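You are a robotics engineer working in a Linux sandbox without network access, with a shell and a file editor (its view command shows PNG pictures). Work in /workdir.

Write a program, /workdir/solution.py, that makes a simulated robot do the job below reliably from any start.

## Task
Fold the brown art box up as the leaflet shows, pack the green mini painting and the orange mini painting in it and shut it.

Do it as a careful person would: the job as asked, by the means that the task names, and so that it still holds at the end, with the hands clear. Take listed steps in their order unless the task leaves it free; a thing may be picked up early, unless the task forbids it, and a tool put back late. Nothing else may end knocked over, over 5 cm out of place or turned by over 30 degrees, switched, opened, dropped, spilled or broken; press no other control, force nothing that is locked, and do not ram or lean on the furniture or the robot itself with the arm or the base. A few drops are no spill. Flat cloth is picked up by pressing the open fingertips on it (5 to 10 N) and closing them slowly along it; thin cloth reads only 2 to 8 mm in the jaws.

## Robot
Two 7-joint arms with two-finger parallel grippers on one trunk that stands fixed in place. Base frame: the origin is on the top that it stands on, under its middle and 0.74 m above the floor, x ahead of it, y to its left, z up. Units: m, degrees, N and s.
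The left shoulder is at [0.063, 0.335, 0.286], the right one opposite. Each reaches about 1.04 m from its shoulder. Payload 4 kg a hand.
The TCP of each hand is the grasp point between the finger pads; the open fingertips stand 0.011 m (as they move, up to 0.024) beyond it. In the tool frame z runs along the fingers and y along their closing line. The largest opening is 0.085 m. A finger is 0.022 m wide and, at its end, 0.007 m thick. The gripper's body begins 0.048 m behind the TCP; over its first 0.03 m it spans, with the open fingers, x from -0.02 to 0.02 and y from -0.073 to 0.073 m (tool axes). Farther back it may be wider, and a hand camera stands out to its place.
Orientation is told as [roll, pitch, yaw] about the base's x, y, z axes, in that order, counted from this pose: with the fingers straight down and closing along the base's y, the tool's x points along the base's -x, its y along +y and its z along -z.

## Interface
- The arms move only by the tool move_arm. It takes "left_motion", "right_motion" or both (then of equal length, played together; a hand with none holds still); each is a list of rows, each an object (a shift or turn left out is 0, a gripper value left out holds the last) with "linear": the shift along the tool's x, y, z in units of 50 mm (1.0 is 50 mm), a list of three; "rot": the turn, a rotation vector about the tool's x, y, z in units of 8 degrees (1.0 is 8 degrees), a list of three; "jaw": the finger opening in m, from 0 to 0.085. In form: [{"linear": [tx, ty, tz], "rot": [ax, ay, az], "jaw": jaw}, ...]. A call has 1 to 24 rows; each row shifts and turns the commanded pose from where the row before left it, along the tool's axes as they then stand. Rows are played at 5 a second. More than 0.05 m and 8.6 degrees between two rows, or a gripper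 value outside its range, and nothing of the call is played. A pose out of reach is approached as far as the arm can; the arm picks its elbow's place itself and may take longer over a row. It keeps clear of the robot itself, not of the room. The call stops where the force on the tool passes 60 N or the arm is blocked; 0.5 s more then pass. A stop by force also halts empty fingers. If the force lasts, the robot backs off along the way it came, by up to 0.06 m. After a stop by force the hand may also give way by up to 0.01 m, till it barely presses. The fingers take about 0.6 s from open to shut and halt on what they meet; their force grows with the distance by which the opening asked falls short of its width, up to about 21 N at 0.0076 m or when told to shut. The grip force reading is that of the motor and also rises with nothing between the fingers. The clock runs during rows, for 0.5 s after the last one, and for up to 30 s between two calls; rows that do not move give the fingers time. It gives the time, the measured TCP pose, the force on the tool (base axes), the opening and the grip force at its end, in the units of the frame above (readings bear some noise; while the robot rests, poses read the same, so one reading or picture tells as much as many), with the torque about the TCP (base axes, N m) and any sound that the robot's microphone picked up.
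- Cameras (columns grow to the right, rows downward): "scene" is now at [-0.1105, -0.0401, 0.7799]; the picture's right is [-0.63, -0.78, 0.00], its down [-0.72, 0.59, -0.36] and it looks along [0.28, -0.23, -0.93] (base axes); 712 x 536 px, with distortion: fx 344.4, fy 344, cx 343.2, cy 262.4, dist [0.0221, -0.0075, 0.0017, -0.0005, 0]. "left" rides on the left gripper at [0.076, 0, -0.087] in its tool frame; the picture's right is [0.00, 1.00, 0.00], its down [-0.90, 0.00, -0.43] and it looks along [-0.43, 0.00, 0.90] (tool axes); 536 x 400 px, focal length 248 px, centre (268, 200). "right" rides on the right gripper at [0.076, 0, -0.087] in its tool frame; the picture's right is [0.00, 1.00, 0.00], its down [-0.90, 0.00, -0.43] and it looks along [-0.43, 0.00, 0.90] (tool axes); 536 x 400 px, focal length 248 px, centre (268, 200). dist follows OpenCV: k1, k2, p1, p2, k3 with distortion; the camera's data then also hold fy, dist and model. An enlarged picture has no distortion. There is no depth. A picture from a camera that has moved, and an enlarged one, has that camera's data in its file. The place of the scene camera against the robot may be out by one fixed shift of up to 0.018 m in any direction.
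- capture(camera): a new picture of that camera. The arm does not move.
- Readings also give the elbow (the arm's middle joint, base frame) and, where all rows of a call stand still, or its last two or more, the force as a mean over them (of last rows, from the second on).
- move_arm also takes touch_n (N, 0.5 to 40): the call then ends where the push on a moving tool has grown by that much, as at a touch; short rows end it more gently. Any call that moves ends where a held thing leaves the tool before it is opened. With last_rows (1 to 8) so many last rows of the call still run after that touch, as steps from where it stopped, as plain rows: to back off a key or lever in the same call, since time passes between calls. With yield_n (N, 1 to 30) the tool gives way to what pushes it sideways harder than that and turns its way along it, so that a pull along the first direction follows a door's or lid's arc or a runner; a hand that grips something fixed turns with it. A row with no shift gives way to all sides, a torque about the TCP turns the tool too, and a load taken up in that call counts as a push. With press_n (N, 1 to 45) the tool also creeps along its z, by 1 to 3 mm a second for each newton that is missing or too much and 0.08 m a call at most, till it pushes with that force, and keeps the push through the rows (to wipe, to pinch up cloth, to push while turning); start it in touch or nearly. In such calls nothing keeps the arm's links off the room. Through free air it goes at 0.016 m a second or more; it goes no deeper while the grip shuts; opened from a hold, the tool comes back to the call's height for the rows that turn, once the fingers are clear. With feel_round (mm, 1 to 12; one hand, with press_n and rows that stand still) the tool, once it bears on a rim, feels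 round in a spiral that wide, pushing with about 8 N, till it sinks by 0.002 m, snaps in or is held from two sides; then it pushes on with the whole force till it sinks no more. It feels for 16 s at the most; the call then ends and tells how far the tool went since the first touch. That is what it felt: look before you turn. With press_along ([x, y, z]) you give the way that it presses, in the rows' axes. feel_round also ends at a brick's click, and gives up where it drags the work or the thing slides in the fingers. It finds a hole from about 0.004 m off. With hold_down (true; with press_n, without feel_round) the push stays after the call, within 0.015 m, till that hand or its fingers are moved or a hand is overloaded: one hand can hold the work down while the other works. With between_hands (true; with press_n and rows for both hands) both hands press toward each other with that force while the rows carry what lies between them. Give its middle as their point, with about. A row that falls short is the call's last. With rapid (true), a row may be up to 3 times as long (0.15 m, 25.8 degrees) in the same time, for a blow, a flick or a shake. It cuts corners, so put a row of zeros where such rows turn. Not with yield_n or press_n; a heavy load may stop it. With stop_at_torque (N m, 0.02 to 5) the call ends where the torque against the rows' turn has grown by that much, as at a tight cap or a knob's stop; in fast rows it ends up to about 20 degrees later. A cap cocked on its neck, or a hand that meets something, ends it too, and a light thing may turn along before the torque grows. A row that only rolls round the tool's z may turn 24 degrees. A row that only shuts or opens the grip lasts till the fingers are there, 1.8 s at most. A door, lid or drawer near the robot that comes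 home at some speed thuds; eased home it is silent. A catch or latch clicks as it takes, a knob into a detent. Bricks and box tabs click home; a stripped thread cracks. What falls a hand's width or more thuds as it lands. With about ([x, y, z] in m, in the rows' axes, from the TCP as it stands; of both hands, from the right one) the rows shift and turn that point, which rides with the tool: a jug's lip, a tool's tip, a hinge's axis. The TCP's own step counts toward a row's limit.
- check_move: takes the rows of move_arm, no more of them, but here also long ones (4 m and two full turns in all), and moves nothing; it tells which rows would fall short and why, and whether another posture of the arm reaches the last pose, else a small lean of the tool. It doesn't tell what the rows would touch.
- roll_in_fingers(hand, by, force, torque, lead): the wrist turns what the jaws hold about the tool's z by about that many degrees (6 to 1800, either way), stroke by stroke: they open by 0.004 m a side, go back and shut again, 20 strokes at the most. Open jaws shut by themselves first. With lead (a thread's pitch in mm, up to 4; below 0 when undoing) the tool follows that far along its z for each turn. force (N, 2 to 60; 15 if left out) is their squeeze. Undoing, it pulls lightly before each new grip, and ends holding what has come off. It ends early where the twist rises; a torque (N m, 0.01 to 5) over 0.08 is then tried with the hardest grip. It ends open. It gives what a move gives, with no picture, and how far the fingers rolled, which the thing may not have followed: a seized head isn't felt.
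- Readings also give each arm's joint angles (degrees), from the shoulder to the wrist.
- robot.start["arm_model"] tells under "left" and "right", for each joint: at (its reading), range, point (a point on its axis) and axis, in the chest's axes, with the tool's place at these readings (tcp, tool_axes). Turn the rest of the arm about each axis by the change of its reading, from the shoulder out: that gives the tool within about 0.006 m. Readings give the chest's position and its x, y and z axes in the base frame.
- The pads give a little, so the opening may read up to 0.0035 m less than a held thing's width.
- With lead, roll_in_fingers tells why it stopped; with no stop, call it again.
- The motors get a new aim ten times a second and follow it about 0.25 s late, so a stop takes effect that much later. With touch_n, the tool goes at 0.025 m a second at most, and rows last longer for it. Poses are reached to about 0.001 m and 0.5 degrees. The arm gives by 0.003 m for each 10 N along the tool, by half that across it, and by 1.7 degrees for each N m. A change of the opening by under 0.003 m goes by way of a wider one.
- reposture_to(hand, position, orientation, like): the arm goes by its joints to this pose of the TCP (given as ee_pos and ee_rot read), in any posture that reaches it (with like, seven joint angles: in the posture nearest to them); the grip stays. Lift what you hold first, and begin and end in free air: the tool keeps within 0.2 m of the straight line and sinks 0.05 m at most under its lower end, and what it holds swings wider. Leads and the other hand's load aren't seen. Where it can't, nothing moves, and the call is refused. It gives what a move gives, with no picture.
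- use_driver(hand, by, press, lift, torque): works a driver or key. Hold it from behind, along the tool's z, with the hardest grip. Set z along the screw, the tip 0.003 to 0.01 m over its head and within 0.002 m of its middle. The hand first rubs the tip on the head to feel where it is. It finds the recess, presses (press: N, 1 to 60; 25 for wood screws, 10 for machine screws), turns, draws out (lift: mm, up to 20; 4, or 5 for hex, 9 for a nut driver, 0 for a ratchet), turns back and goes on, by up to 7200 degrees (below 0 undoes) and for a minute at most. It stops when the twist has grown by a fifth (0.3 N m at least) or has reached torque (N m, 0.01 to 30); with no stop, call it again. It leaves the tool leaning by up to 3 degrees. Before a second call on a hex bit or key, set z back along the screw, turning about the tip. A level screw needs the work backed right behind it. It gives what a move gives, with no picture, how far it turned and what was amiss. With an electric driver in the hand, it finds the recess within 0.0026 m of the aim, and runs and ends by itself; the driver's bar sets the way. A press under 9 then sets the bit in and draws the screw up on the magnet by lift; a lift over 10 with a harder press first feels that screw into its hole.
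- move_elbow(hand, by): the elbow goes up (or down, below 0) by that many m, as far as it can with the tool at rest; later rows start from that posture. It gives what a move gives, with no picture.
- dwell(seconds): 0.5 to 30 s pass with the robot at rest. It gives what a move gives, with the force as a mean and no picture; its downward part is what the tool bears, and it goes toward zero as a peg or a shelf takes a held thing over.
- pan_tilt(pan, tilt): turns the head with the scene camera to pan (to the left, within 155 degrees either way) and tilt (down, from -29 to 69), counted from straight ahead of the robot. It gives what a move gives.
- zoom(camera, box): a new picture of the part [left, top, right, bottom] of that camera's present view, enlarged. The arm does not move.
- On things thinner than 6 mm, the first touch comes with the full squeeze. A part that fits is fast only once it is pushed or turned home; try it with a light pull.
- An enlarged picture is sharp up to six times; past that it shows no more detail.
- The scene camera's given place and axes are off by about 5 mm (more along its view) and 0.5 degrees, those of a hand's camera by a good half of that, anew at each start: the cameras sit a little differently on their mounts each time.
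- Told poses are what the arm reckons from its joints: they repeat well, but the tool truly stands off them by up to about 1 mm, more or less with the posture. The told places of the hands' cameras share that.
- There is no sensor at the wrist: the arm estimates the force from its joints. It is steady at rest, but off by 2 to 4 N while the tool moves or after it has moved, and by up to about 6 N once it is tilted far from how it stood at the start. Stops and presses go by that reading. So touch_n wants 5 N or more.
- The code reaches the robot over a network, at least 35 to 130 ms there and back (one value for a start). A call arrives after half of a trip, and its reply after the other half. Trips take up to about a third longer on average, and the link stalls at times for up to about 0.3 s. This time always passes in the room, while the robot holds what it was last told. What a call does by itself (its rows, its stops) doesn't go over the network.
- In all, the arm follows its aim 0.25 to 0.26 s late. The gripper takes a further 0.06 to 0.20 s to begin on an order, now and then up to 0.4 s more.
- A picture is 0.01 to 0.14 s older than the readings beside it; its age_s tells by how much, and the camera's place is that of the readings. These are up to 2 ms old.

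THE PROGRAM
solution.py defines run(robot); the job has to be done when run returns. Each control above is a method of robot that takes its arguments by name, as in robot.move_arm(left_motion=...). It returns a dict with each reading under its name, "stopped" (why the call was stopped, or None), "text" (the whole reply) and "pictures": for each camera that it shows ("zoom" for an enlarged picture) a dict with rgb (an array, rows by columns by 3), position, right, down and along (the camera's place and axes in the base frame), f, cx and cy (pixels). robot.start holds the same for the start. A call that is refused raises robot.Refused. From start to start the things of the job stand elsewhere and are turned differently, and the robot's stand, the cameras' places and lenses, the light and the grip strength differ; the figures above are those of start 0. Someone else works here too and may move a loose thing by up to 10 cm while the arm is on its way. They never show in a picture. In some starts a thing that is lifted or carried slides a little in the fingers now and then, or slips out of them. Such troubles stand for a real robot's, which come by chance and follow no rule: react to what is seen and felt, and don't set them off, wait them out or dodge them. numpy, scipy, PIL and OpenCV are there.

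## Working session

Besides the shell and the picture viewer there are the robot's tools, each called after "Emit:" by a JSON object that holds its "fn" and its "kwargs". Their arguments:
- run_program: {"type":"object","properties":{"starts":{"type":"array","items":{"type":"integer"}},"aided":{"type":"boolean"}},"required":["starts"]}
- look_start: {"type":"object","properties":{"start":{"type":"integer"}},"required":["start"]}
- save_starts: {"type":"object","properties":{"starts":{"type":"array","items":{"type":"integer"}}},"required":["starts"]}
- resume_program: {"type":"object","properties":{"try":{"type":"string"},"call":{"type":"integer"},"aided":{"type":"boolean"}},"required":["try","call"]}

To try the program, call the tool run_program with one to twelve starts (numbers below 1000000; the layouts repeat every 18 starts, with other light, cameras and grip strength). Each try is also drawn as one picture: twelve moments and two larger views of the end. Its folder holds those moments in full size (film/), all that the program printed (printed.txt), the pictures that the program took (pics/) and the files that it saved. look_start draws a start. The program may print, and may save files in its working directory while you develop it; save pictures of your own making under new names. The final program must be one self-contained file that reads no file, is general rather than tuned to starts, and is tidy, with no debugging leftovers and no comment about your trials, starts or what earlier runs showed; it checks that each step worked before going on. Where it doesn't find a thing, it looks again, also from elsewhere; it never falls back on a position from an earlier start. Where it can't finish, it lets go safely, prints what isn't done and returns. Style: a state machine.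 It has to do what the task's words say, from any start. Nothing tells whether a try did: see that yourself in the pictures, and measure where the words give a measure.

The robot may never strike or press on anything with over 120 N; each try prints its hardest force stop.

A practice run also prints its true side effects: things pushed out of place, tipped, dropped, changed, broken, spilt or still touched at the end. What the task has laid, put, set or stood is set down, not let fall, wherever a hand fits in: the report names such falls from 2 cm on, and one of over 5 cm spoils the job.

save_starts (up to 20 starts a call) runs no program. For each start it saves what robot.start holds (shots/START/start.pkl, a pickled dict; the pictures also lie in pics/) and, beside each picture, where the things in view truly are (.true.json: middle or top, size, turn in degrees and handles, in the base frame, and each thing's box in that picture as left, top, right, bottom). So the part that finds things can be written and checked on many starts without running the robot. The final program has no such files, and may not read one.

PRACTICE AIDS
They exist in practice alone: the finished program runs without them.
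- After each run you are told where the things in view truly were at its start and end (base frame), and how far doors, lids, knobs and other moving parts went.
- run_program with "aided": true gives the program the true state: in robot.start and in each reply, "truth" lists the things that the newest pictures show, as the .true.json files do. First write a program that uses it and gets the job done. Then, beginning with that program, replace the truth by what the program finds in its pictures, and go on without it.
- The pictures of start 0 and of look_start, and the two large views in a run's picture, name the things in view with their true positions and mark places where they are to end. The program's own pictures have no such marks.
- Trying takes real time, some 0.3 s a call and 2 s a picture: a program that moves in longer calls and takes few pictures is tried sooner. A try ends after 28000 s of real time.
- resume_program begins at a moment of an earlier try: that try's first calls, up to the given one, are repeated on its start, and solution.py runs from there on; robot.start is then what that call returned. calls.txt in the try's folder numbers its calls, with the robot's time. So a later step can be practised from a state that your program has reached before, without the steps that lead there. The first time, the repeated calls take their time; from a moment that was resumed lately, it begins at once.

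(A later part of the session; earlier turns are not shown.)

```bash
cd /workdir && cat src/d_fold.py
```

```text
# ---------------------------------------------------------------- folding

Hold = namedtuple("Hold", "hand x y R")
Crease = namedtuple("Crease", "hand hinge length hold bend squeeze tilt", defaults=[12, 0])
Bend = namedtuple("Bend", "rest over extra")

SIDE_HOLD = {hand: Hold(hand, 10, 44 * side, attitude(80 * side, 17, 80 * side)) for hand, side in SIDE.items()}
MIDDLE_HOLD = Hold("right", 8, -10, attitude(-45, 36, -45))

# A panel springs back to the angle `rest` if it was bent to the angle `over` and `extra` mm more.
SIDE_BEND, WING_BEND, FLAP_BEND = Bend(87, 150, 5), Bend(90, 154, 3), Bend(58, 105, 0)
# The panels that are lifted off the table by their free edge; each hinge's x points at that edge.
CREASES = {
    "left side": Crease("left", (0, 76.5, 90), 43, SIDE_HOLD["right"], SIDE_BEND, 10),
    "right side": Crease("right", (0, -76.5, -90), 43, SIDE_HOLD["left"], SIDE_BEND, 9),
    "flap": Crease("left", (-232, 0, 180), 36, Hold("right", -140, 0, attitude(0, 22, 0)), FLAP_BEND),
    "left wing": Crease("left", (-175, 72.3, 90), 34.7, Hold("right", -160, -35, attitude(-45, 25, -35)), WING_BEND),
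    "right wing": Crease("right", (-168, -72.3, -90), 34.7, Hold("left", -175, 36, attitude(80, 17, 80)), WING_BEND,
                         9, -22),
}

# Rolling the front wall up: its angle, the inner wall's bend, the finger's place on that and the hand's lean.
CURL = [(0, 0, 35, 26), (15, 5, 35, 26), (30, 10, 35, 26), (45, 12, 35, 26), (60, 12, 33, 26), (75, 12, 30, 26),
        (88, 15, 25, 26), (89, 35, 22, 26), (89, 55, 20, 27), (89, 75, 18, 29), (89, 95, 18, 32),
        (89, 110, 18, 35), (89, 125, 18, 37), (89, 135, 18, 38)]
# Shutting the jaws over the front wall and the inner wall: the outer fingertip's height, the lean and the opening.
GATHER = [(31, 47, 45), (22, 47, 46), (22, 40, 42), (22, 32, 38), (22, 24, 34), (22, 16, 31), (22, 8, 27), (22, 0, 24)]
# Rocking the inner wall home: the hand's lean, the opening expected and the opening asked for.
ROCK = [(-5, 21, 21), (-10, 18, 18), (-10, 16, 10), (-6, 14, 6), (-3, 12, 2), (0, 10, 0), (3, 10, 0), (0, 10, 0),
        (-3, 10, 4), (0, 10, 6)]
# Pushing the upright lid over: its slope and the finger's distance from its hinge.
TIP_OVER = [(80, 98), (75, 90), (70, 80), (65, 70), (60, 60), (55, 52), (50, 45), (45, 40), (40, 36)]

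FRONT_HINGE, BACK_HINGE, LID_HINGE = np.array([(66.5, 1.5), (-66.5, 1.5), (-66.5, 44.5)])
WALL_MIDDLE = 63.2


class Folder(Bench):
    """The motions that move, fold and shut the box. Card springs back, so folds are overbent and held a while."""

    def on_card(self, hold, above):
        return self.box.tip(hold.x, hold.y, CARD + tip_sag(hold.R) + above, hold.R)

    def back_hold(self):
        """The left hand's hold behind the front wall; far to the right it leans out from under the right arm."""
        share = ramp(self.box.y, -200, -290)
        return Hold("left", 3 * share - 40, 0, attitude(180 - 45 * share, 26 + 5 * share, 180 - 45 * share))

    def approach(self, left, right, height=100, elbow_out=False):
        """Bring the hands to the box one after the other and already turned, so that they cannot meet."""
        self.stand_by({"left": left, "right": right})
        if elbow_out and self.arms.swivel("right") > -20:
            self.arms.reposture("right", self.arms.aim["right"], -35)
        self.arms.travel(height, left=left)
        self.arms.travel(height, right=right)

    def press(self, hold, force):
        """Pin the card to the table with shut fingers that already stand over the place."""
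        self.holder = hold.hand
        self.arms.go(hold.hand, self.on_card(hold, 2), *[self.on_card(hold, -force * GIVE * k) for k in (0.4, 0.7, 1)])
        if not 0.4 < self.arms.lag(hold.hand)[2] / (force * GIVE) < 1.6:
            raise Trouble("the card was not felt where it should lie")

    def drag(self, shift):
        """Slide the flat blank along under a fingertip, which slips ahead of it a little."""
        x, y = (20, 0) - 0.15 * shift @ self.box.R[:2, :2]
        arm = self.box.to_base([x, y]) + np.minimum(0, shift * (1, 0)) - SHOULDER["right"]
        lean = np.clip((330 - np.linalg.norm(arm)) / 5, 0, 35)
        hold = Hold("right", x, y, attitude(-90 - self.box.yaw, lean, -self.box.yaw))
        self.arms.travel(60, right=self.on_card(hold, 30))
        self.press(hold, 13)
        end = self.arms.aim["right"]._replace(p=self.arms.aim["right"].p + np.r_[1.1 * shift, 0])
        self.arms.go("right", end, step=12)
        self.arms.go("right", raised(end, 40))

    def swing(self, angle):
        """Turn the flat blank about its lid by nudging the edge of a front ear."""
        def finger(share, clearance, height=0.0):
            return swung(self.box, share * angle).tip(80, -np.sign(angle) * (117.3 + SHUT_HALF + clearance),
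                                                      tip_sag(R) + 0.3 + height, R)

        arm = self.box.to_base([80, -np.sign(angle) * 125]) - SHOULDER["right"]
        R = attitude(0, np.clip((330 - np.linalg.norm(arm)) / 5, 0, 35), 0)
        self.arms.travel(60, right=finger(0, 8, 25))
        self.arms.go("right", finger(0, 8), finger(0, 3), step=12)
        self.arms.go("right", *[finger(share, 0) for share in np.linspace(0, 1, 6)], step=8)
        self.arms.go("right", finger(1, 6), finger(1, 6, 40))

    def crease(self, name):
        """Lift a flat panel by its edge, get behind it and overbend it."""
        hand, hinge, length, hold, (_, over, extra), squeeze, tilt = CREASES[name]
        frame, go = self.box.child(*hinge), self.arms.go

        def finger(x, z, lean=0):
            R = turn(tilt * X) @ attitude(0, lean)
            return frame.tip(x, 0, z + 6.5 * abs(unit(tilt)[1]), R, inner_edge=True)

        def on_edge(angle):
            push = (min(angle / 80, 0.3) * unit(angle + 90) - unit(angle)) * (squeeze, 0.7 * squeeze)
            return finger(*length * unit(angle) + push - (0, 0.5))

        def on_back(angle, radius, depth=0):
            point = (0, 1.5) + radius * unit(angle) + (1.5 - depth) * unit(angle - 90)
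            return finger(*point, np.clip((angle - 60) / 3, 0, 15))

        self.approach(**{hand: finger(length + 8, 60), hold.hand: self.on_card(hold, 60)})
        self.press(hold, 40)
        go(hand, finger(length + 8, 8))
        go(hand, finger(length + 8, -0.5), finger(length - squeeze, -0.5), step=5)
        for angles in np.array_split(np.arange(5, 56, 5), 2):
            go(hand, *map(on_edge, angles))
        go(hand, finger(0.6 * length + 4, 0.8 * length), finger(length + 6, 0.6 * length), step=15)
        sweep = [finger(length * unit(a)[0] - 1, max(3, length * unit(a)[1] - 11)) for a in range(25, 66, 10)]
        bend = [on_back(a, length - 10) for a in range(78, min(143, int(over)), 8)]
        go(hand, finger(length + 6, 3), step=15)
        go(hand, *sweep, *bend, on_back(over, length - 7), on_back(over, length - 7, extra))
        self.arms.wait(5)
        go(hand, *bend[::-1], finger(length - 10, 70))

    def fold_ears(self, hand, ends):
        """Sweep ears (+1 front, -1 back) inward and squeeze them against their side wall."""
        def jaws(x, y, opening, z=24):
            return self.box.tip(x * end, (y + opening / 2) * SIDE[hand], z, attitude(0, lean), opening)

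        def on_ear(angle, radius=33, opening=52, z=24):
            cos, sin = unit(angle)
            allowance = 18 * np.tan(np.radians(lean)) * ramp(angle, 120, 90)
            return jaws(63.3 + FINGER_HALF + radius * cos + 1.5 * sin + allowance,
                        76.5 - radius * sin + 1.5 * cos + 12.5 * ramp(angle, 100, 80), opening, z)

        hold = SIDE_HOLD[OTHER[hand]]
        for end in ends:
            lean = 18 if (hand, end) == ("right", -1) else 0
            if end == ends[0]:
                self.approach(**{hand: on_ear(-52, z=70), hold.hand: self.on_card(hold, 60)})
                self.press(hold, 24)
            sweep = [on_ear(a) for a in range(-40, 81, 15)] + [on_ear(92, 33, 48), on_ear(104, 34, 44)]
            squeeze = [jaws(50.3, 79.5 - opening, opening) for opening in (35, 30, 25, 21, 16, 16)]
            self.arms.go(hand, on_ear(-52, z=70), on_ear(-52))
            self.arms.go(hand, *sweep, on_ear(115, 36, 44), jaws(50.3, 45, 41), *squeeze)
            self.arms.wait(4)
            self.arms.go(hand, jaws(50.3, 63.5, 16, 70), step=12)

    def curl_front(self):
        """From under its overhanging end, roll the front wall up and the inner wall over it."""
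        def finger(wall, bend, radius, lean):
            hinge = FRONT_HINGE + 43.2 * unit(wall) + 6.7 * unit(wall + min(90, 0.8 * bend))
            out = unit(wall + bend - 90)
            x, z = hinge + radius * unit(wall + bend) + out * (1.5 + FINGER_HALF * abs(out @ unit(-lean)))
            return self.box.tip(x, -15, z, attitude(0, lean))

        before = self.box.tip(182, -15, 40, attitude(0, 35))
        self.approach(self.on_card(self.back_hold(), 60), before)
        self.press(self.back_hold(), 32)
        self.arms.go("right", raised(before, -60))
        self.arms.go("right", finger(-16, 0, 35, 26), step=15)
        self.arms.go("right", *[finger(*stage) for stage in CURL], step=8)
        self.arms.wait(3)
        self.arms.go("right", *[finger(*stage) for stage in CURL[-2:-7:-1]],
                     self.box.tip(80, 0, 120, attitude(0, 20)), step=12)

    def astride_front(self, z, opening, box=None):
        return (box or self.box).tip(WALL_MIDDLE, 0, z, attitude(-90), opening)

    def gather_front(self):
        """Take the curled front wall and inner wall between the jaws and shut them on each other."""
        def outer_tip_at(x, z, lean, opening):
            x, z = (x, z) - opening / 2 * unit(-lean)
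            return self.box.tip(x, 0, z, attitude(-90, lean), opening)

        self.approach(self.on_card(self.back_hold(), 60), outer_tip_at(135, 45, 45, 85), 130)
        self.press(self.back_hold(), 32)
        self.arms.go("right", outer_tip_at(105, 18, 45, 85))
        self.arms.go("right", outer_tip_at(80, 30, 47, 85), outer_tip_at(68.3, 40, 47, 85), step=10)
        # Small steps keep the outer finger on the wall, and so the inner one over the edge, if the jaws are late.
        for opening in range(60, 43, -4):
            self.arms.go("right", *[outer_tip_at(68.3, 40, 47, opening)] * 2)
        if self.arms.opening("right") > 47.5:
            self.arms.go("right", outer_tip_at(68.3, 40, 47, 85), outer_tip_at(105, 30, 47, 85), step=10)
            raise Trouble("the inner wall's edge caught on a finger")
        for stage in GATHER:
            self.arms.go("right", *[outer_tip_at(68.3, *stage)] * 2, swing=4.5)
        for lean, opening, jaw in ROCK:
            pose = outer_tip_at(*(68, 45) - 26 * unit(90 - lean), lean, opening)._replace(jaw=jaw)
            self.arms.go("right", pose, pose, swing=3)
        self.arms.go("right", self.astride_front(22, 30))

    def click_tabs(self):
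        """Pinch the double wall and push it down, then push on its top."""
        self.arms.go("right", self.astride_front(22, 30))
        self.pinch_front()
        self.arms.go("right", self.astride_front(9, 9)._replace(jaw=0), step=1.5)
        self.arms.go("right", self.astride_front(22, 9)._replace(jaw=None))
        self.arms.go("right", self.astride_front(22, 25))
        self.arms.go("right", self.astride_front(60, 25))
        self.arms.go("right", self.box.tip(62, 0, 60, attitude(-90)))
        self.arms.go("right", self.box.tip(62, 0, 49, attitude(-90)))
        self.arms.go("right", self.box.tip(62, 0, 37, attitude(-90)), step=3)

    def pinch_front(self):
        self.arms.go("right", self.astride_front(22, 9)._replace(jaw=0))
        if not 6 < self.arms.opening("right") < 15:
            raise Trouble("the front wall was not felt between the fingers")

    def slide(self, goal):
        """Slide the tray over the table by its front wall."""
        self.arms.travel(100, right=self.astride_front(70, 30))
        self.arms.go("right", self.astride_front(22, 30))
        self.pinch_front()
        self.arms.go("right", self.astride_front(22, 9, goal)._replace(jaw=0), step=12, swing=3)
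        self.box = goal
        self.arms.go("right", self.astride_front(22, 30))
        self.arms.go("right", self.astride_front(70, 30))

    def lift_back(self):
        """Draw the lid up by its flap, which bends the back wall's crease rather than the lid's."""
        def on_flap(angle, opening, out=0):
            lean = max(0, angle + max(70, 90 - angle / 2) - 90)
            x, z = BACK_HINGE + 165.5 * unit(180 - angle) + (12 + out) * unit(90 - lean)
            return self.box.tip(x, 30, z, attitude(90, lean), opening)

        self.arms.go("left", on_flap(0, 70, 50), on_flap(0, 70))
        self.arms.go("left", on_flap(0, 3)._replace(jaw=0))
        if not 1.5 < self.arms.opening("left") < 8:
            raise Trouble("the flap was not felt between the fingers")
        angles = [*range(3, 25, 3), *range(28, 69, 4)]
        self.arms.go("left", *[on_flap(angle, 3)._replace(jaw=0) for angle in angles])
        self.arms.wait(3)
        self.arms.go("left", *[on_flap(angle, 3)._replace(jaw=0) for angle in range(64, 35, -4)])
        self.arms.go("left", on_flap(36, 40))
        self.arms.go("left", on_flap(36, 40, 45), self.box.tip(-255, 20, 150, attitude(90)))

    def behind_lid(self, angle, camera, y, below=25):
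        """Shut fingers just behind the lid's upper edge, with the back wall at that angle."""
        x, z = BACK_HINGE + 166 * unit(180 - angle)
        return self.box.tip(x - 1.5 - (FINGER_HALF if camera == 180 else SHUT_HALF), y, z - below, attitude(camera))

    def stand_back(self):
        """Raise the back wall, with the lid, till it stands against the ears."""
        flat = self.folds.get("back wall", 0) < 18
        first = self.box.tip(-232, 30, 70, attitude(90), 70) if flat else self.box.tip(-255, 20, 150, attitude(90))
        self.approach(first, self.on_card(MIDDLE_HOLD, 60), 100 if flat else 170)
        self.press(MIDDLE_HOLD, 28)
        if flat:
            self.lift_back()
        self.arms.go("left", self.box.tip(-255, 20, 45, attitude(90)))
        self.arms.go("left", *[self.behind_lid(angle, 90, 20) for angle in range(25, 101, 5)])
        self.arms.wait(4)
        self.arms.go("left", *[self.behind_lid(angle, 90, 20) for angle in (85, 70, 50, 40)],
                     self.behind_lid(40, 90, 20, -70))

    def shut_lid(self):
        """The left hand lowers the lid while the right one steers the flap in behind the front wall."""
        def on_wall(above):
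            return self.box.tip(72.1, 0, 43.3 + above, attitude(0, 35))

        def on_lid(slope, radius=36, depth=0):
            x, z = LID_HINGE + radius * unit(slope) + (1.5 - depth) * unit(slope + 90)
            return self.box.tip(x - FINGER_HALF, 0, z, attitude(180))

        def tucker(x, z):
            return self.box.tip(x, 0, z, attitude(0, 15), inner_edge=True)

        def on_flap(slope, bend, radius=23, out=0):
            hinge = LID_HINGE + 122.5 * unit(slope)
            x, z = hinge + radius * unit(slope - bend) + (1.5 + out) * unit(slope - bend + 90)
            return tucker(x, max(z, 50))

        go, move, behind = self.arms.go, self.arms.move, self.box.tip(-140, 0, 70, attitude(180))
        self.approach(self.box.tip(-215, 0, 215, attitude(180)), on_wall(35), CLEAR_OF_LID, elbow_out=True)
        move({"left": [self.box.tip(-215, 0, 85, attitude(180))], "right": [on_wall(4)]})
        self.holder = "right"
        go("right", on_wall(-7), step=3)
        if self.arms.lag("right")[2] < 1.5:
            raise Trouble("the front wall was not felt under the fingers")
        if self.folds["lid"] < SPRUNG_LID["lid"]:
            go("left", *[self.behind_lid(angle, 180, 0, 22) for angle in range(40, 96, 5)])
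            go("left", *[on_lid(*stage) for stage in TIP_OVER])
        else:
            go("left", behind, on_lid(*TIP_OVER[-1]), step=10)
        self.folds.update(SPRUNG_LID)
        self.holder = "left"
        go("right", on_wall(10), tucker(95, 60), tucker(95, 110), step=10)
        go("left", on_lid(34, depth=0.5), on_lid(28, depth=1))
        go("right", on_flap(28, 50, 25, 5), on_flap(28, 60), step=10)
        go("right", *[on_flap(28, bend) for bend in range(65, 106, 5)])
        slopes = range(27, 10, -1)
        move({"left": [on_lid(slope, depth=1.5 if slope > 17 else 2) for slope in slopes],
              "right": [on_flap(slope, 105 - 1.5 * max(0, 18 - slope)) for slope in slopes]})
        go("right", tucker(75, 52), tucker(80, 80), step=10)
        go("left", on_lid(5, depth=2), on_lid(0, depth=3), step=1)
        if self.arms.lag("left")[2] > 5:
            go("right", tucker(120, 80))
            go("left", on_lid(*TIP_OVER[-1]), behind, step=10)
            raise Trouble("the lid did not go down")
        go("right", tucker(45, 70), tucker(45, 55), step=10)
        go("right", tucker(45, 44), step=2)
        self.arms.wait(4)
        move({"left": [on_lid(0, depth=-30)], "right": [tucker(45, 80)]}, step=8)
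```

```bash
cd /workdir && cat src/a_core.py; cat src/z_dbg.py
```

```text
"""Fold the brown art box, pack the two mini paintings in it and shut it.

Lengths are in mm and angles in degrees; metres appear only where the robot is called.
The box frame sits in the middle of the box's floor, x toward the front wall and y to the left.
"""
from collections import Counter, namedtuple
from contextlib import suppress
from itertools import product

import cv2
import numpy as np
from scipy.optimize import least_squares
from scipy.spatial.transform import Rotation

# ---------------------------------------------------------------- geometry

X, Y, Z = np.eye(3)
FINGERS_DOWN = np.diag([-1.0, 1.0, -1.0])
SIDE = {"left": 1, "right": -1}
OTHER = {"left": "right", "right": "left"}
SHOULDER = {hand: np.array([60.0, 330.0 * side]) for hand, side in SIDE.items()}
WRIST = 310.0           # from the TCP back to the wrist
FINGER_HALF = 11.0      # half a finger's width
SHUT_HALF = 7.3         # half the thickness of the two shut fingertips
GIVE = 1 / 3.0          # mm that an arm yields for each newton

Pose = namedtuple("Pose", "p R jaw", defaults=[None])


class Trouble(Exception):
    """A step did not go as planned."""


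def unit(angle):
    return np.array([np.cos(np.radians(angle)), np.sin(np.radians(angle))])


def bearing(v):
    return np.degrees(np.arctan2(v[1], v[0]))


def wrap(angle, period=360):
    return (angle + period / 2) % period - period / 2


def turn(rotvec):
    return Rotation.from_rotvec(np.radians(rotvec)).as_matrix()


def rotvec(R):
    return np.degrees(Rotation.from_matrix(R).as_rotvec())


def attitude(camera, lean=0, toward=0):
    """Tool axes with the camera on the bearing `camera` and the wrist leaning toward `toward`."""
    return turn(lean * np.r_[unit(toward + 90), 0]) @ turn((camera + 180) * Z) @ FINGERS_DOWN


def finger_reach(opening):
    """How far the fingertips stand beyond the TCP."""
    return np.interp(opening, [0, 20, 40, 60, 85], [24, 23.3, 21.3, 17.8, 11])


def tip_sag(R):
    """How far the lowest corner of the shut fingertips lies under their middle."""
    return abs(R[2, 0]) * FINGER_HALF + abs(R[2, 1]) * SHUT_HALF


def raised(pose, by):
    return pose._replace(p=pose.p + by * Z)


def gap(points, blocks):
    """The least distance between the points and the blocks, each given by its two far corners."""
    low, high = np.moveaxis(np.array(blocks, float), 1, 0)
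    outside = np.maximum(np.maximum(low - points[:, None], points[:, None] - high), 0)
    return np.linalg.norm(outside, axis=2).min(initial=np.inf)


def hand_gap(pose, points):
    """The least distance between the points and a gripper, with its camera and wrist, at that pose."""
    half, tip = pose.jaw / 2, finger_reach(pose.jaw)
    parts = [(-11, 11, half + 12, tip - 30, tip), (-18, 18, half + 32, -48, tip - 30), (-22, 22, 73, -85, -48),
             (-53, 53, 50, -WRIST, -80), (30, 100, 21, -170, -80)]
    return gap((points - pose.p) @ pose.R, [((x0, -y, z0), (x1, y, z1)) for x0, x1, y, z0, z1 in parts])


class Frame:
    """A place and a heading on the table."""

    def __init__(self, x=0.0, y=0.0, yaw=0.0):
        self.x, self.y, self.yaw = float(x), float(y), float(yaw)
        self.origin = np.array([self.x, self.y, 0.0])
        self.R = turn(self.yaw * Z)

    def __repr__(self):
        return f"({self.x:.1f}, {self.y:.1f}) mm, {self.yaw:.1f} degrees"

    def to_base(self, points):
        points = np.asarray(points, float)
        n = points.shape[-1]
        return points @ self.R[:n, :n].T + self.origin[:n]

    def to_local(self, points):
        points = np.asarray(points, float)
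        n = points.shape[-1]
        return (points - self.origin[:n]) @ self.R[:n, :n]

    def near(self, other, distance, angle):
        return np.linalg.norm(self.origin - other.origin) < distance and abs(wrap(self.yaw - other.yaw)) < angle

    def child(self, x=0, y=0, yaw=0):
        return Frame(*self.to_base([x, y]), self.yaw + yaw)

    def tip(self, x, y, z, R, opening=0, inner_edge=False):
        """The pose that puts the fingertips' middle (or their edge away from the camera) at x, y, z."""
        R = self.R @ R
        offset = [-FINGER_HALF if inner_edge else 0, 0, finger_reach(opening)]
        return Pose(self.to_base([x, y, z]) - R @ offset, R, opening)


BASE = Frame()

# ---------------------------------------------------------------- the arms


class Arms:
    """Turns absolute poses into the robot's relative rows and keeps its latest readings."""

    def __init__(self, robot):
        self.robot = robot
        self.readings = robot.start
        self.bias = {hand: np.zeros(3) for hand in SIDE}
        self.carrying = None
        self.aim = {hand: self.pose(hand) for hand in SIDE}
        self.sounds = ""

    def pose(self, hand):
        R = Rotation.from_euler("xyz", self.readings[hand + "_ee_rot"], degrees=True).as_matrix()
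        return Pose(1000 * np.array(self.readings[hand + "_ee_pos"]) + self.bias[hand], R @ FINGERS_DOWN)

    def force(self, hand):
        return np.array(self.readings[hand + "_wrist_force"], float)

    def opening(self, hand):
        return 1000 * self.readings[hand + "_grip_width"]

    def lag(self, hand):
        """How far the tool stands off its aim."""
        return self.pose(hand).p - self.aim[hand].p

    def take(self, reply):
        if "left_ee_pos" in reply:
            self.readings = reply
        self.sounds += " " + str(reply.get("heard") or "")
        return reply

    def wait(self, seconds):
        self.take(self.robot.dwell(seconds=seconds))

    @staticmethod
    def fill(start, way, step, swing):
        """Poses along `way` that lie at most `step` mm and `swing` degrees apart."""
        poses = []
        for goal in way:
            shift, spin = goal.p - start.p, rotvec(start.R.T @ goal.R)
            n = max(1, int(np.ceil(max(np.linalg.norm(shift) / step, np.linalg.norm(spin) / swing) - 1e-6)))
            poses += [Pose(start.p + shift * i / n, start.R @ turn(spin * i / n), goal.jaw) for i in range(1, n + 1)]
            start = goal
        return poses

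    @staticmethod
    def rows(start, poses):
        rows = []
        for pose in poses:
            row = {"linear": (start.R.T @ (pose.p - start.p) / 50).tolist(),
                   "rot": (rotvec(start.R.T @ pose.R) / 8).tolist()}
            if pose.jaw is not None:
                row["jaw"] = float(np.clip(pose.jaw, 0, 85)) / 1000
            rows.append(row)
            start = pose
        return rows

    def move(self, ways, step=45, swing=8.4, **options):
        """Play the hands' ways together. Returns whether a touch, if one was asked for, ended them."""
        todo = {hand: self.fill(self.aim[hand], way, step, swing) for hand, way in ways.items()}
        while any(todo.values()):
            n = min(24, max(map(len, todo.values())))
            part = {hand: (poses + n * (poses or [self.aim[hand]])[-1:])[:n] for hand, poses in todo.items()}
            rows = {hand + "_motion": self.rows(self.aim[hand], poses) for hand, poses in part.items()}
            reply = self.take(self.robot.move_arm(**rows, **options))
            why = reply["stopped"] or ("out of reach" if "out of reach" in reply["text"] else None)
            if not why:
                self.aim.update({hand: poses[-1] for hand, poses in part.items()})
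                todo = {hand: poses[n:] for hand, poses in todo.items()}
                continue
            meant, self.aim = self.aim, {hand: self.pose(hand) for hand in SIDE}
            if "left the tool" in why and "row " in why and not self.carrying:
                done = int(why.split("row ")[1].split()[0])
                rest = {hand: todo.get(hand, [])[done:] or part.get(hand, [meant[hand]])[-1:] for hand in SIDE}
                todo = {hand: self.fill(self.aim[hand], way, step, swing) for hand, way in rest.items()}
            elif "touch_n" in options and "reach" not in why and "left the tool" not in why:
                return True
            else:
                raise Trouble(f"a move stopped: {why}")
        return False

    def go(self, hand, *way, **options):
        return self.move({hand: list(way)}, **options)

    def polar(self, hand, pose):
        """A pose as (wrist's distance and bearing from the shoulder, height, roll, two leans)."""
        axis = np.cross(-Z, pose.R[:, 2])
        lean = axis * np.degrees(np.arcsin(min(1.0, np.linalg.norm(axis)))) / max(np.linalg.norm(axis), 1e-9)
        arm = (pose.p - WRIST * pose.R[:, 2])[:2] - SHOULDER[hand]
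        roll = wrap(bearing(turn(-lean) @ pose.R[:, 0]) - bearing(arm))
        return np.array([np.linalg.norm(arm), bearing(arm), pose.p[2], roll, lean[0], lean[1]])

    def route(self, hand, goal, height, start=None):
        """Up to `height`, round the shoulder without winding the wrist up, and down to the goal."""
        here = start or self.aim[hand]
        a, b = (self.polar(hand, raised(pose, max(0, height - pose.p[2]))) for pose in (here, goal))
        if start is None:
            wound = -SIDE[hand] * self.readings[hand + "_joint angles"][6]
            a[3] = wound + wrap(a[3] - wound)
        change = np.abs(b - a)
        n = int(np.ceil(max(change[[0, 2]].max() / 40, np.radians(change[1]) * max(a[0], b[0]) / 40,
                            np.hypot(b[1] + b[3] - a[1] - a[3], np.linalg.norm(change[4:])) / 8, 1)))
        way = []
        for distance, direction, z, roll, *lean in np.linspace(a, b, n + 1)[0 if here.p[2] < height - 1 else 1:]:
            R = turn([*lean, 0]) @ attitude(direction + roll)
            way.append(Pose(np.r_[SHOULDER[hand] + distance * unit(direction) + WRIST * R[:2, 2], z], R, goal.jaw))
        if here.p[2] < height - 1:
            way[0] = way[0]._replace(jaw=None)
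        return way + [goal] * bool(goal.p[2] < height - 1)

    def travel(self, height=120, **goals):
        """Take hands to poses in free air, keeping the TCPs at least `height` up on the way."""
        self.move({hand: self.route(hand, goal, height) for hand, goal in goals.items()})
        for hand in goals:
            off = self.pose(hand)
            if np.linalg.norm(self.lag(hand)) > 1.8 or np.linalg.norm(rotvec(off.R.T @ self.aim[hand].R)) > 1:
                self.aim[hand] = off
                self.go(hand, goals[hand])

    def swivel(self, hand):
        """How far the upper arm is twisted; above 0 the elbow points toward the other arm."""
        return self.readings[hand + "_joint angles"][2]

    def reposture(self, hand, goal, swivel=0):
        """Go to a pose by the joints, into the plain posture with the elbow up."""
        _, direction, _, roll = self.polar(hand, goal)[:4]
        plain = [-SIDE[hand] * float(direction) + 0.7 * swivel, 15, swivel, 100, 0, 65, -SIDE[hand] * float(roll)]
        angles = Rotation.from_matrix(goal.R @ FINGERS_DOWN).as_euler("xyz", degrees=True)
        with suppress(self.robot.Refused):
            self.take(self.robot.reposture_to(hand=hand, position=((goal.p - self.bias[hand]) / 1000).tolist(),
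                                              orientation=angles.tolist(), like=plain))
            self.aim[hand] = self.pose(hand)

    def fly(self, height, **goals):
        """Travel to poses high over the table, and there untwist an upper arm that has wound up."""
        self.travel(height, **goals)
        for hand, goal in goals.items():
            if abs(self.swivel(hand)) > 50:
                self.reposture(hand, goal)

    def can_reach(self, hand, *goals, height=120):
        """Whether the hand could travel to each of the poses in turn."""
        way, start = [], None
        for goal in goals:
            route = self.route(hand, goal, height, start)
            way += route[:1] + route[1:-2][::8] + route[1:][-2:]
            start = goal
        try:
            reply = self.robot.check_move(**{hand + "_motion": self.rows(self.aim[hand], way)})
        except self.robot.Refused:
            return False
        return "short" not in reply["text"]



# ================================================================ DEV ONLY
import json as _json, pickle as _pickle, base64 as _b64, traceback as _tb, time as _time
np.set_printoptions(precision=1, suppress=True, linewidth=200)
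STOP = None; RESUME = None; HOOK = None; CALL0 = 0; WATCH = {}
LIMIT = dict(trouble=4, raise_sides=8, tuck_ears=8, lock_front=6, move_forward=5, crease_flap=4, crease_wings=9, move_inward=4, raise_back=3, move_back=7, pack=10, shut=3)
def LOG(*a):
    with open('log.txt', 'a') as f: print(*a, file=f)
class Spy:
    def __init__(s, robot):
        s.r = robot; s.start = robot.start; s.Refused = robot.Refused; s.truth = {}; s.now = {}; s.n = 0; s.calls = CALL0; s.t = 0; s.job = None
        s.note(robot.start)
    def where(s):
        return '>'.join(f"{f.name}:{f.lineno}" for f in _tb.extract_stack()[:-2] if f.name not in ('move', 'go', 'call', 'note', 'run', '_run', 'state', '<module>', 'take') and 'solution' in f.filename)
    def note(s, r):
        s.t = r.get('time_s', s.t)
        if r.get('pictures') and r.get('truth') is not None:
            s.now = {t['name'].replace('brown art box ', ''): t for t in r['truth']}; s.truth.update(s.now)
        if r.get('heard'): LOG('   heard', r['heard'], s.where())
        if r.get('stopped'): LOG('   stopped', r['stopped'][:90], s.where())
        if 'out of reach' in r['text']: LOG('   >>', [l[:200] for l in r['text'].split('\n') if 'reach' in l], s.where())
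        return r
    def angles(s):
        b = s.now.get('brown art box'); sw = {'l': 'r', 'r': 'l'}
        name = lambda k: ''.join(sw.get(w[0], w[0]) if w in ('left', 'right') else w[0] for w in k.split())
        o = ' '.join(f"{name(k)}={v['now']:.0f}" for k, v in sorted(s.now.items()) if 'now' in v and abs(v['now']) > 0.5)
        o += f" box {b['centre'][0]*1000:.0f},{b['centre'][1]*1000:.0f},{b['yaw']-90:.0f} t{b['tilt']}" if b else ''
        for h in ('green', 'orange'):
            t = s.now.get(h + ' mini painting')
            if t: o += f" {h[0]}({t['centre'][0]*1000:.0f},{t['centre'][1]*1000:.0f},{t['centre'][2]*1000:.0f},{wrap(t['yaw']-90,180):.0f},t{t['tilt']})"
        return o
    def __getattr__(s, k):
        f = getattr(s.r, k)
        def call(**kw):
            r = s.note(f(**kw)); s.calls += 1
            if s.calls > CALL0 + 700: raise _Stop
            if k in ('move_arm', 'dwell', 'reposture_to') and s.job:
                with open('moves.txt', 'a') as o:
                    print(s.calls, round(s.t), s.where(), *[f"| {h[0]} {np.array(r[h+'_ee_pos'])*1000} F{np.array(r[h+'_wrist_force'])} w{r[h+'_grip_width']*1000:.1f}" for h in SIDE], '|| J', *[np.round(r[h+'_joint angles']).astype(int) for h in SIDE], file=o)
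                w = s.where().split('>')
                cam = [c for n, c in WATCH.items() if any(x.startswith(n + ':') for x in w[-2:]) and not w[-1].startswith(('travel', 'approach'))]
                if cam:
                    s.note(s.r.capture(camera=cam[0])); s.calls += 1
                    LOG('     @', s.calls, w[-1], *[f"{h[0]} {s.job.box.to_local(np.array(r[h+'_ee_pos'])*1000)} F{np.array(r[h+'_wrist_force'])} w{r[h+'_grip_width']*1000:.1f}" for h in SIDE if h in cam or cam[0] == 'scene'], s.angles())
            if k in ('capture', 'zoom'):
                s.n += 1; (c, p), = r['pictures'].items()
                _json.dump({'where': s.where(), 'call': s.calls, 'cam': c, 'position': [float(v) for v in p['position']], 'truth': r.get('truth'), 't': s.t}, open(f'note_{s.n:03d}.json', 'w'))
            return r
        return call
class _Stop(BaseException): pass
_run, _Job = run, Job
def run(robot):
    global Job
    spy = Spy(robot); first = [None]; seen = Counter()
    class Job(_Job):
        def __init__(j, r):
            _Job.__init__(j, r); spy.job = j
            if RESUME:
                d = _pickle.loads(_b64.b64decode(RESUME)); first[0] = d.pop('state'); a = d.pop('arms')
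                fr = lambda v: Frame(*v); j.__dict__.update(d); j.box = j.box and fr(j.box)
                j.paintings = {k: fr(v) for k, v in j.paintings.items()}; j.sites = {k: fr(v) for k, v in j.sites.items()}
                j.checked |= d.get('finished', set()); j.arms.bias, j.arms.sounds = a; j.arms.aim = {h: j.arms.pose(h) for h in SIDE}
        def inspect(j, *a, **k):
            v = _Job.inspect(j, *a, **k); P = (a[1] if len(a) > 1 else None) or {}
            LOG(f"   saw {j.box.x:.1f},{j.box.y:.1f},{j.box.yaw:.1f}", *[f"{n}={j.folds[n]:.0f}" for n in P], '| true', spy.angles()); return v
        def carry(j, hue, grip, goal, **k):
            LOG('   carry', hue, grip, j.paintings[hue], '->', goal, '| true', spy.angles()); return _Job.carry(j, hue, grip, goal, **k)
        def nudge(j, x, y): LOG('   nudge', round(x), round(y)); _Job.nudge(j, x, y)
        def drag(j, d): LOG('   drag', d); _Job.drag(j, d)
        def swing(j, d): LOG('   swing', round(d, 1)); _Job.swing(j, d)
    def wrapped(name):
        def state(j):
            if first[0]:
                n, first[0] = first[0], None
                if HOOK: HOOK(j, spy)
                return n
            tup = lambda f: f and (f.x, f.y, f.yaw)
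            d = {k: v for k, v in j.__dict__.items() if k not in ('robot', 'arms')}
            d.update(state=name, box=tup(j.box), paintings={k: tup(v) for k, v in j.paintings.items()}, sites={k: tup(v) for k, v in j.sites.items()}, arms=(j.arms.bias, j.arms.sounds))
            _pickle.dump(d, open(f'state_{spy.calls:04d}.pkl', 'wb'))
            LOG(f'{name} call {spy.calls} t {spy.t:.0f}')
            seen[name] += 1
            if name == STOP or seen[name] > LIMIT.get(name, 99): raise _Stop
            try: nxt = getattr(_Job, name)(j)
            except Exception as e:
                LOG('   TROUBLE', repr(e)); seen['trouble'] += 1
                if seen['trouble'] > LIMIT['trouble']: raise _Stop
                raise
            if name == 'survey': LOG('   edges', j.front_edge, j.right_edge, {k: v for k, v in j.sites.items()}, j.paintings, j.mounts)
            if name == 'calibrate_left': LOG('   bias', j.arms.bias['left'], j.mounts['left'])
            return nxt
        return state
    for name in STATES: setattr(Job, name, wrapped(name))
    try: _run(spy)
    except _Stop: print('stopped at', STOP)
    LOG('end t', round(spy.t))
```

```bash
cd /workdir && cat src/c_bench.py; grep -H INJECT runs/055_*/log.txt
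```

```text
# ---------------------------------------------------------------- looking at the work

REST = {"left": BASE.tip(400, 380, 250, attitude(0), 85), "right": BASE.tip(420, -560, 250, attitude(0), 85)}
POSTS = [((0, 0), 62), (SHOULDER["left"], 52), (SHOULDER["right"], 52)]
CLUTTER_HEIGHT = 60.0
CLEAR_OF_LID = 240.0


def painting_points(painting):
    return painting.to_base(np.array(list(product((-0.5, 0, 0.5), repeat=2))) * PAINTING[:2])


def at_heights(points, heights):
    return np.array([(x, y, z) for z in heights for x, y in points]).reshape(-1, 3)


class Bench:
    """Knows where the table, the box and the paintings are, and keeps that up to date by looking."""

    def __init__(self, robot):
        self.robot, self.arms = robot, Arms(robot)
        self.mounts = {camera: np.zeros(6) for camera in MOUNT_ERROR}
        self.box, self.folds, self.paintings = None, {}, {}
        self.checked, self.tries, self.holder = set(), Counter(), "left"
        self.front_edge = self.right_edge = None
        self.sites = {}
        self.clutter = np.empty((0, 2))
        self.posts = np.array([middle + radius * unit(a) for middle, radius in POSTS for a in range(0, 360, 20)])

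    def look(self, camera):
        shot = dict(self.arms.take(self.robot.capture(camera=camera))["pictures"][camera])
        shot["position"] = np.asarray(shot["position"], float) + self.arms.bias.get(camera, 0) / 1000
        return View(camera, shot, self.mounts)

    def look_down(self, hand, x, y, camera):
        """A picture by a hand's camera from high over a point of the table, or as near it as is handy."""
        arm = np.array([x, y]) - SHOULDER[hand]
        lean = np.degrees(np.arcsin(max(0, 285 - np.linalg.norm(arm)) / 334))
        arm *= min(1, 650 / np.linalg.norm(arm))
        self.arms.fly(190, **{hand: BASE.tip(*SHOULDER[hand] + arm, 220, attitude(camera, lean, bearing(arm)), 85)})
        return self.look(hand)

    def rest(self, *hands):
        self.arms.fly(CLEAR_OF_LID, **{hand: REST[hand] for hand in hands or SIDE
                                       if np.linalg.norm(self.arms.aim[hand].p - REST[hand].p) > 5})

    def stand_by(self, poses):
        """Take hands to their waiting places beside the box, turned about as in the poses."""
        places = {"left": (340, self.box.y + 260), "right": (420, self.box.y - 200)}
        self.arms.fly(170, **{hand: BASE.tip(*places[hand], 150, attitude(bearing(pose.R[:, 0])))
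                              for hand, pose in poses.items()})

    def withdraw(self):
        """Get the left hand out of the right one's way."""
        if self.arms.aim["left"].p[1] < self.box.y + 250:
            for hand in ("right", "left"):
                self.stand_by({hand: self.arms.aim[hand]})

    def fit(self, views, skip=(), calibrate=False):
        """The box's pose from the views, searched for more widely if it is not where it was; or None."""
        mounts = dict(self.mounts)
        for span, yaw_span in ((0, 0), (40, 9), (160, 45)):
            guess = search_box(views[0], self.box, self.folds, span, yaw_span) if span else self.box
            box, agreement = fit_box(views, guess, self.folds, skip)
            if calibrate:
                box, agreement = fit_box(views, box, self.folds, skip, calibrate)
            if agreement > 0.6:
                return box
            self.mounts.update(mounts)
        return None

    def best_side(self):
        """The camera's bearing from which the box is seen against the bare table."""
        return 90 if gap(self.box.to_local(self.clutter), [((-250, 0), (70, 150))]) == 0 else -90

    def inspect(self, x=0, panels=None, camera=None):
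        """Find the box anew from over its point x, and measure the folds of the panels (name: range)."""
        panels, first = panels or {}, camera or self.best_side()
        loose = {*panels, "back wall"} if 10 < self.folds.get("back wall", 0) < 80 else set(panels)
        unsure = [name for name in PANELS if lineage(name) & loose]
        self.withdraw()
        for camera in (first, -first, 0):
            view = self.look_down("right", *self.box.to_base([x, -camera / 9]), camera)
            for _ in range(2):
                box = self.fit([view], unsure)
                for name, (low, high) in panels.items():
                    self.folds[name] = fold_angle(view, box or self.box, self.folds, name, np.arange(low, high + 1))
                if box:
                    self.box = box
                    return view
        raise Trouble("the box was not found")

    def find_loose(self, hue):
        """Search the table for a painting, from one viewpoint after another."""
        grid = Grid(BASE, (-60, self.front_edge + 20), (self.right_edge - 20, 400), 2.0)
        for y in (None, -200, 100, -450, -650):
            view = self.look("scene") if y is None else self.look_down("right", 370, y, 0)
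            found = find_painting(view, hue, grid) or find_painting(self.look("scene"), hue, grid)
            if found:
                self.paintings[hue] = found
                return found
            self.rest("left")
        raise Trouble(f"the {hue} painting was not found")

    def obstacles(self, but, box, folds):
        """Points on everything that a hand must keep clear of, but for one painting."""
        points = [at_heights(self.clutter, (20, CLUTTER_HEIGHT)), at_heights(self.posts, range(10, 340, 30))]
        points += [at_heights(painting_points(painting), [PAINTING[2]]) for hue, painting in self.paintings.items()
                   if hue != but and np.linalg.norm(painting.origin - box.origin) > 70]
        for corners in slabs(folds).values():
            if corners[:, 2].max() > 3 * CARD:
                face = corners[len(corners) // 2:]
                points += [box.to_base(np.linspace(a, b, 9)) for a, b in zip(face, np.roll(face, 1, 0))]
        return np.concatenate(points)


runs/055_start39/log.txt:   INJECT mode 6
runs/055_start40/log.txt:   INJECT mode 4
runs/055_start41/log.txt:   INJECT mode 6
runs/055_start42/log.txt:   INJECT mode 4
runs/055_start44/log.txt:   INJECT mode 4
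runs/055_start50/log.txt:   INJECT mode 3
```

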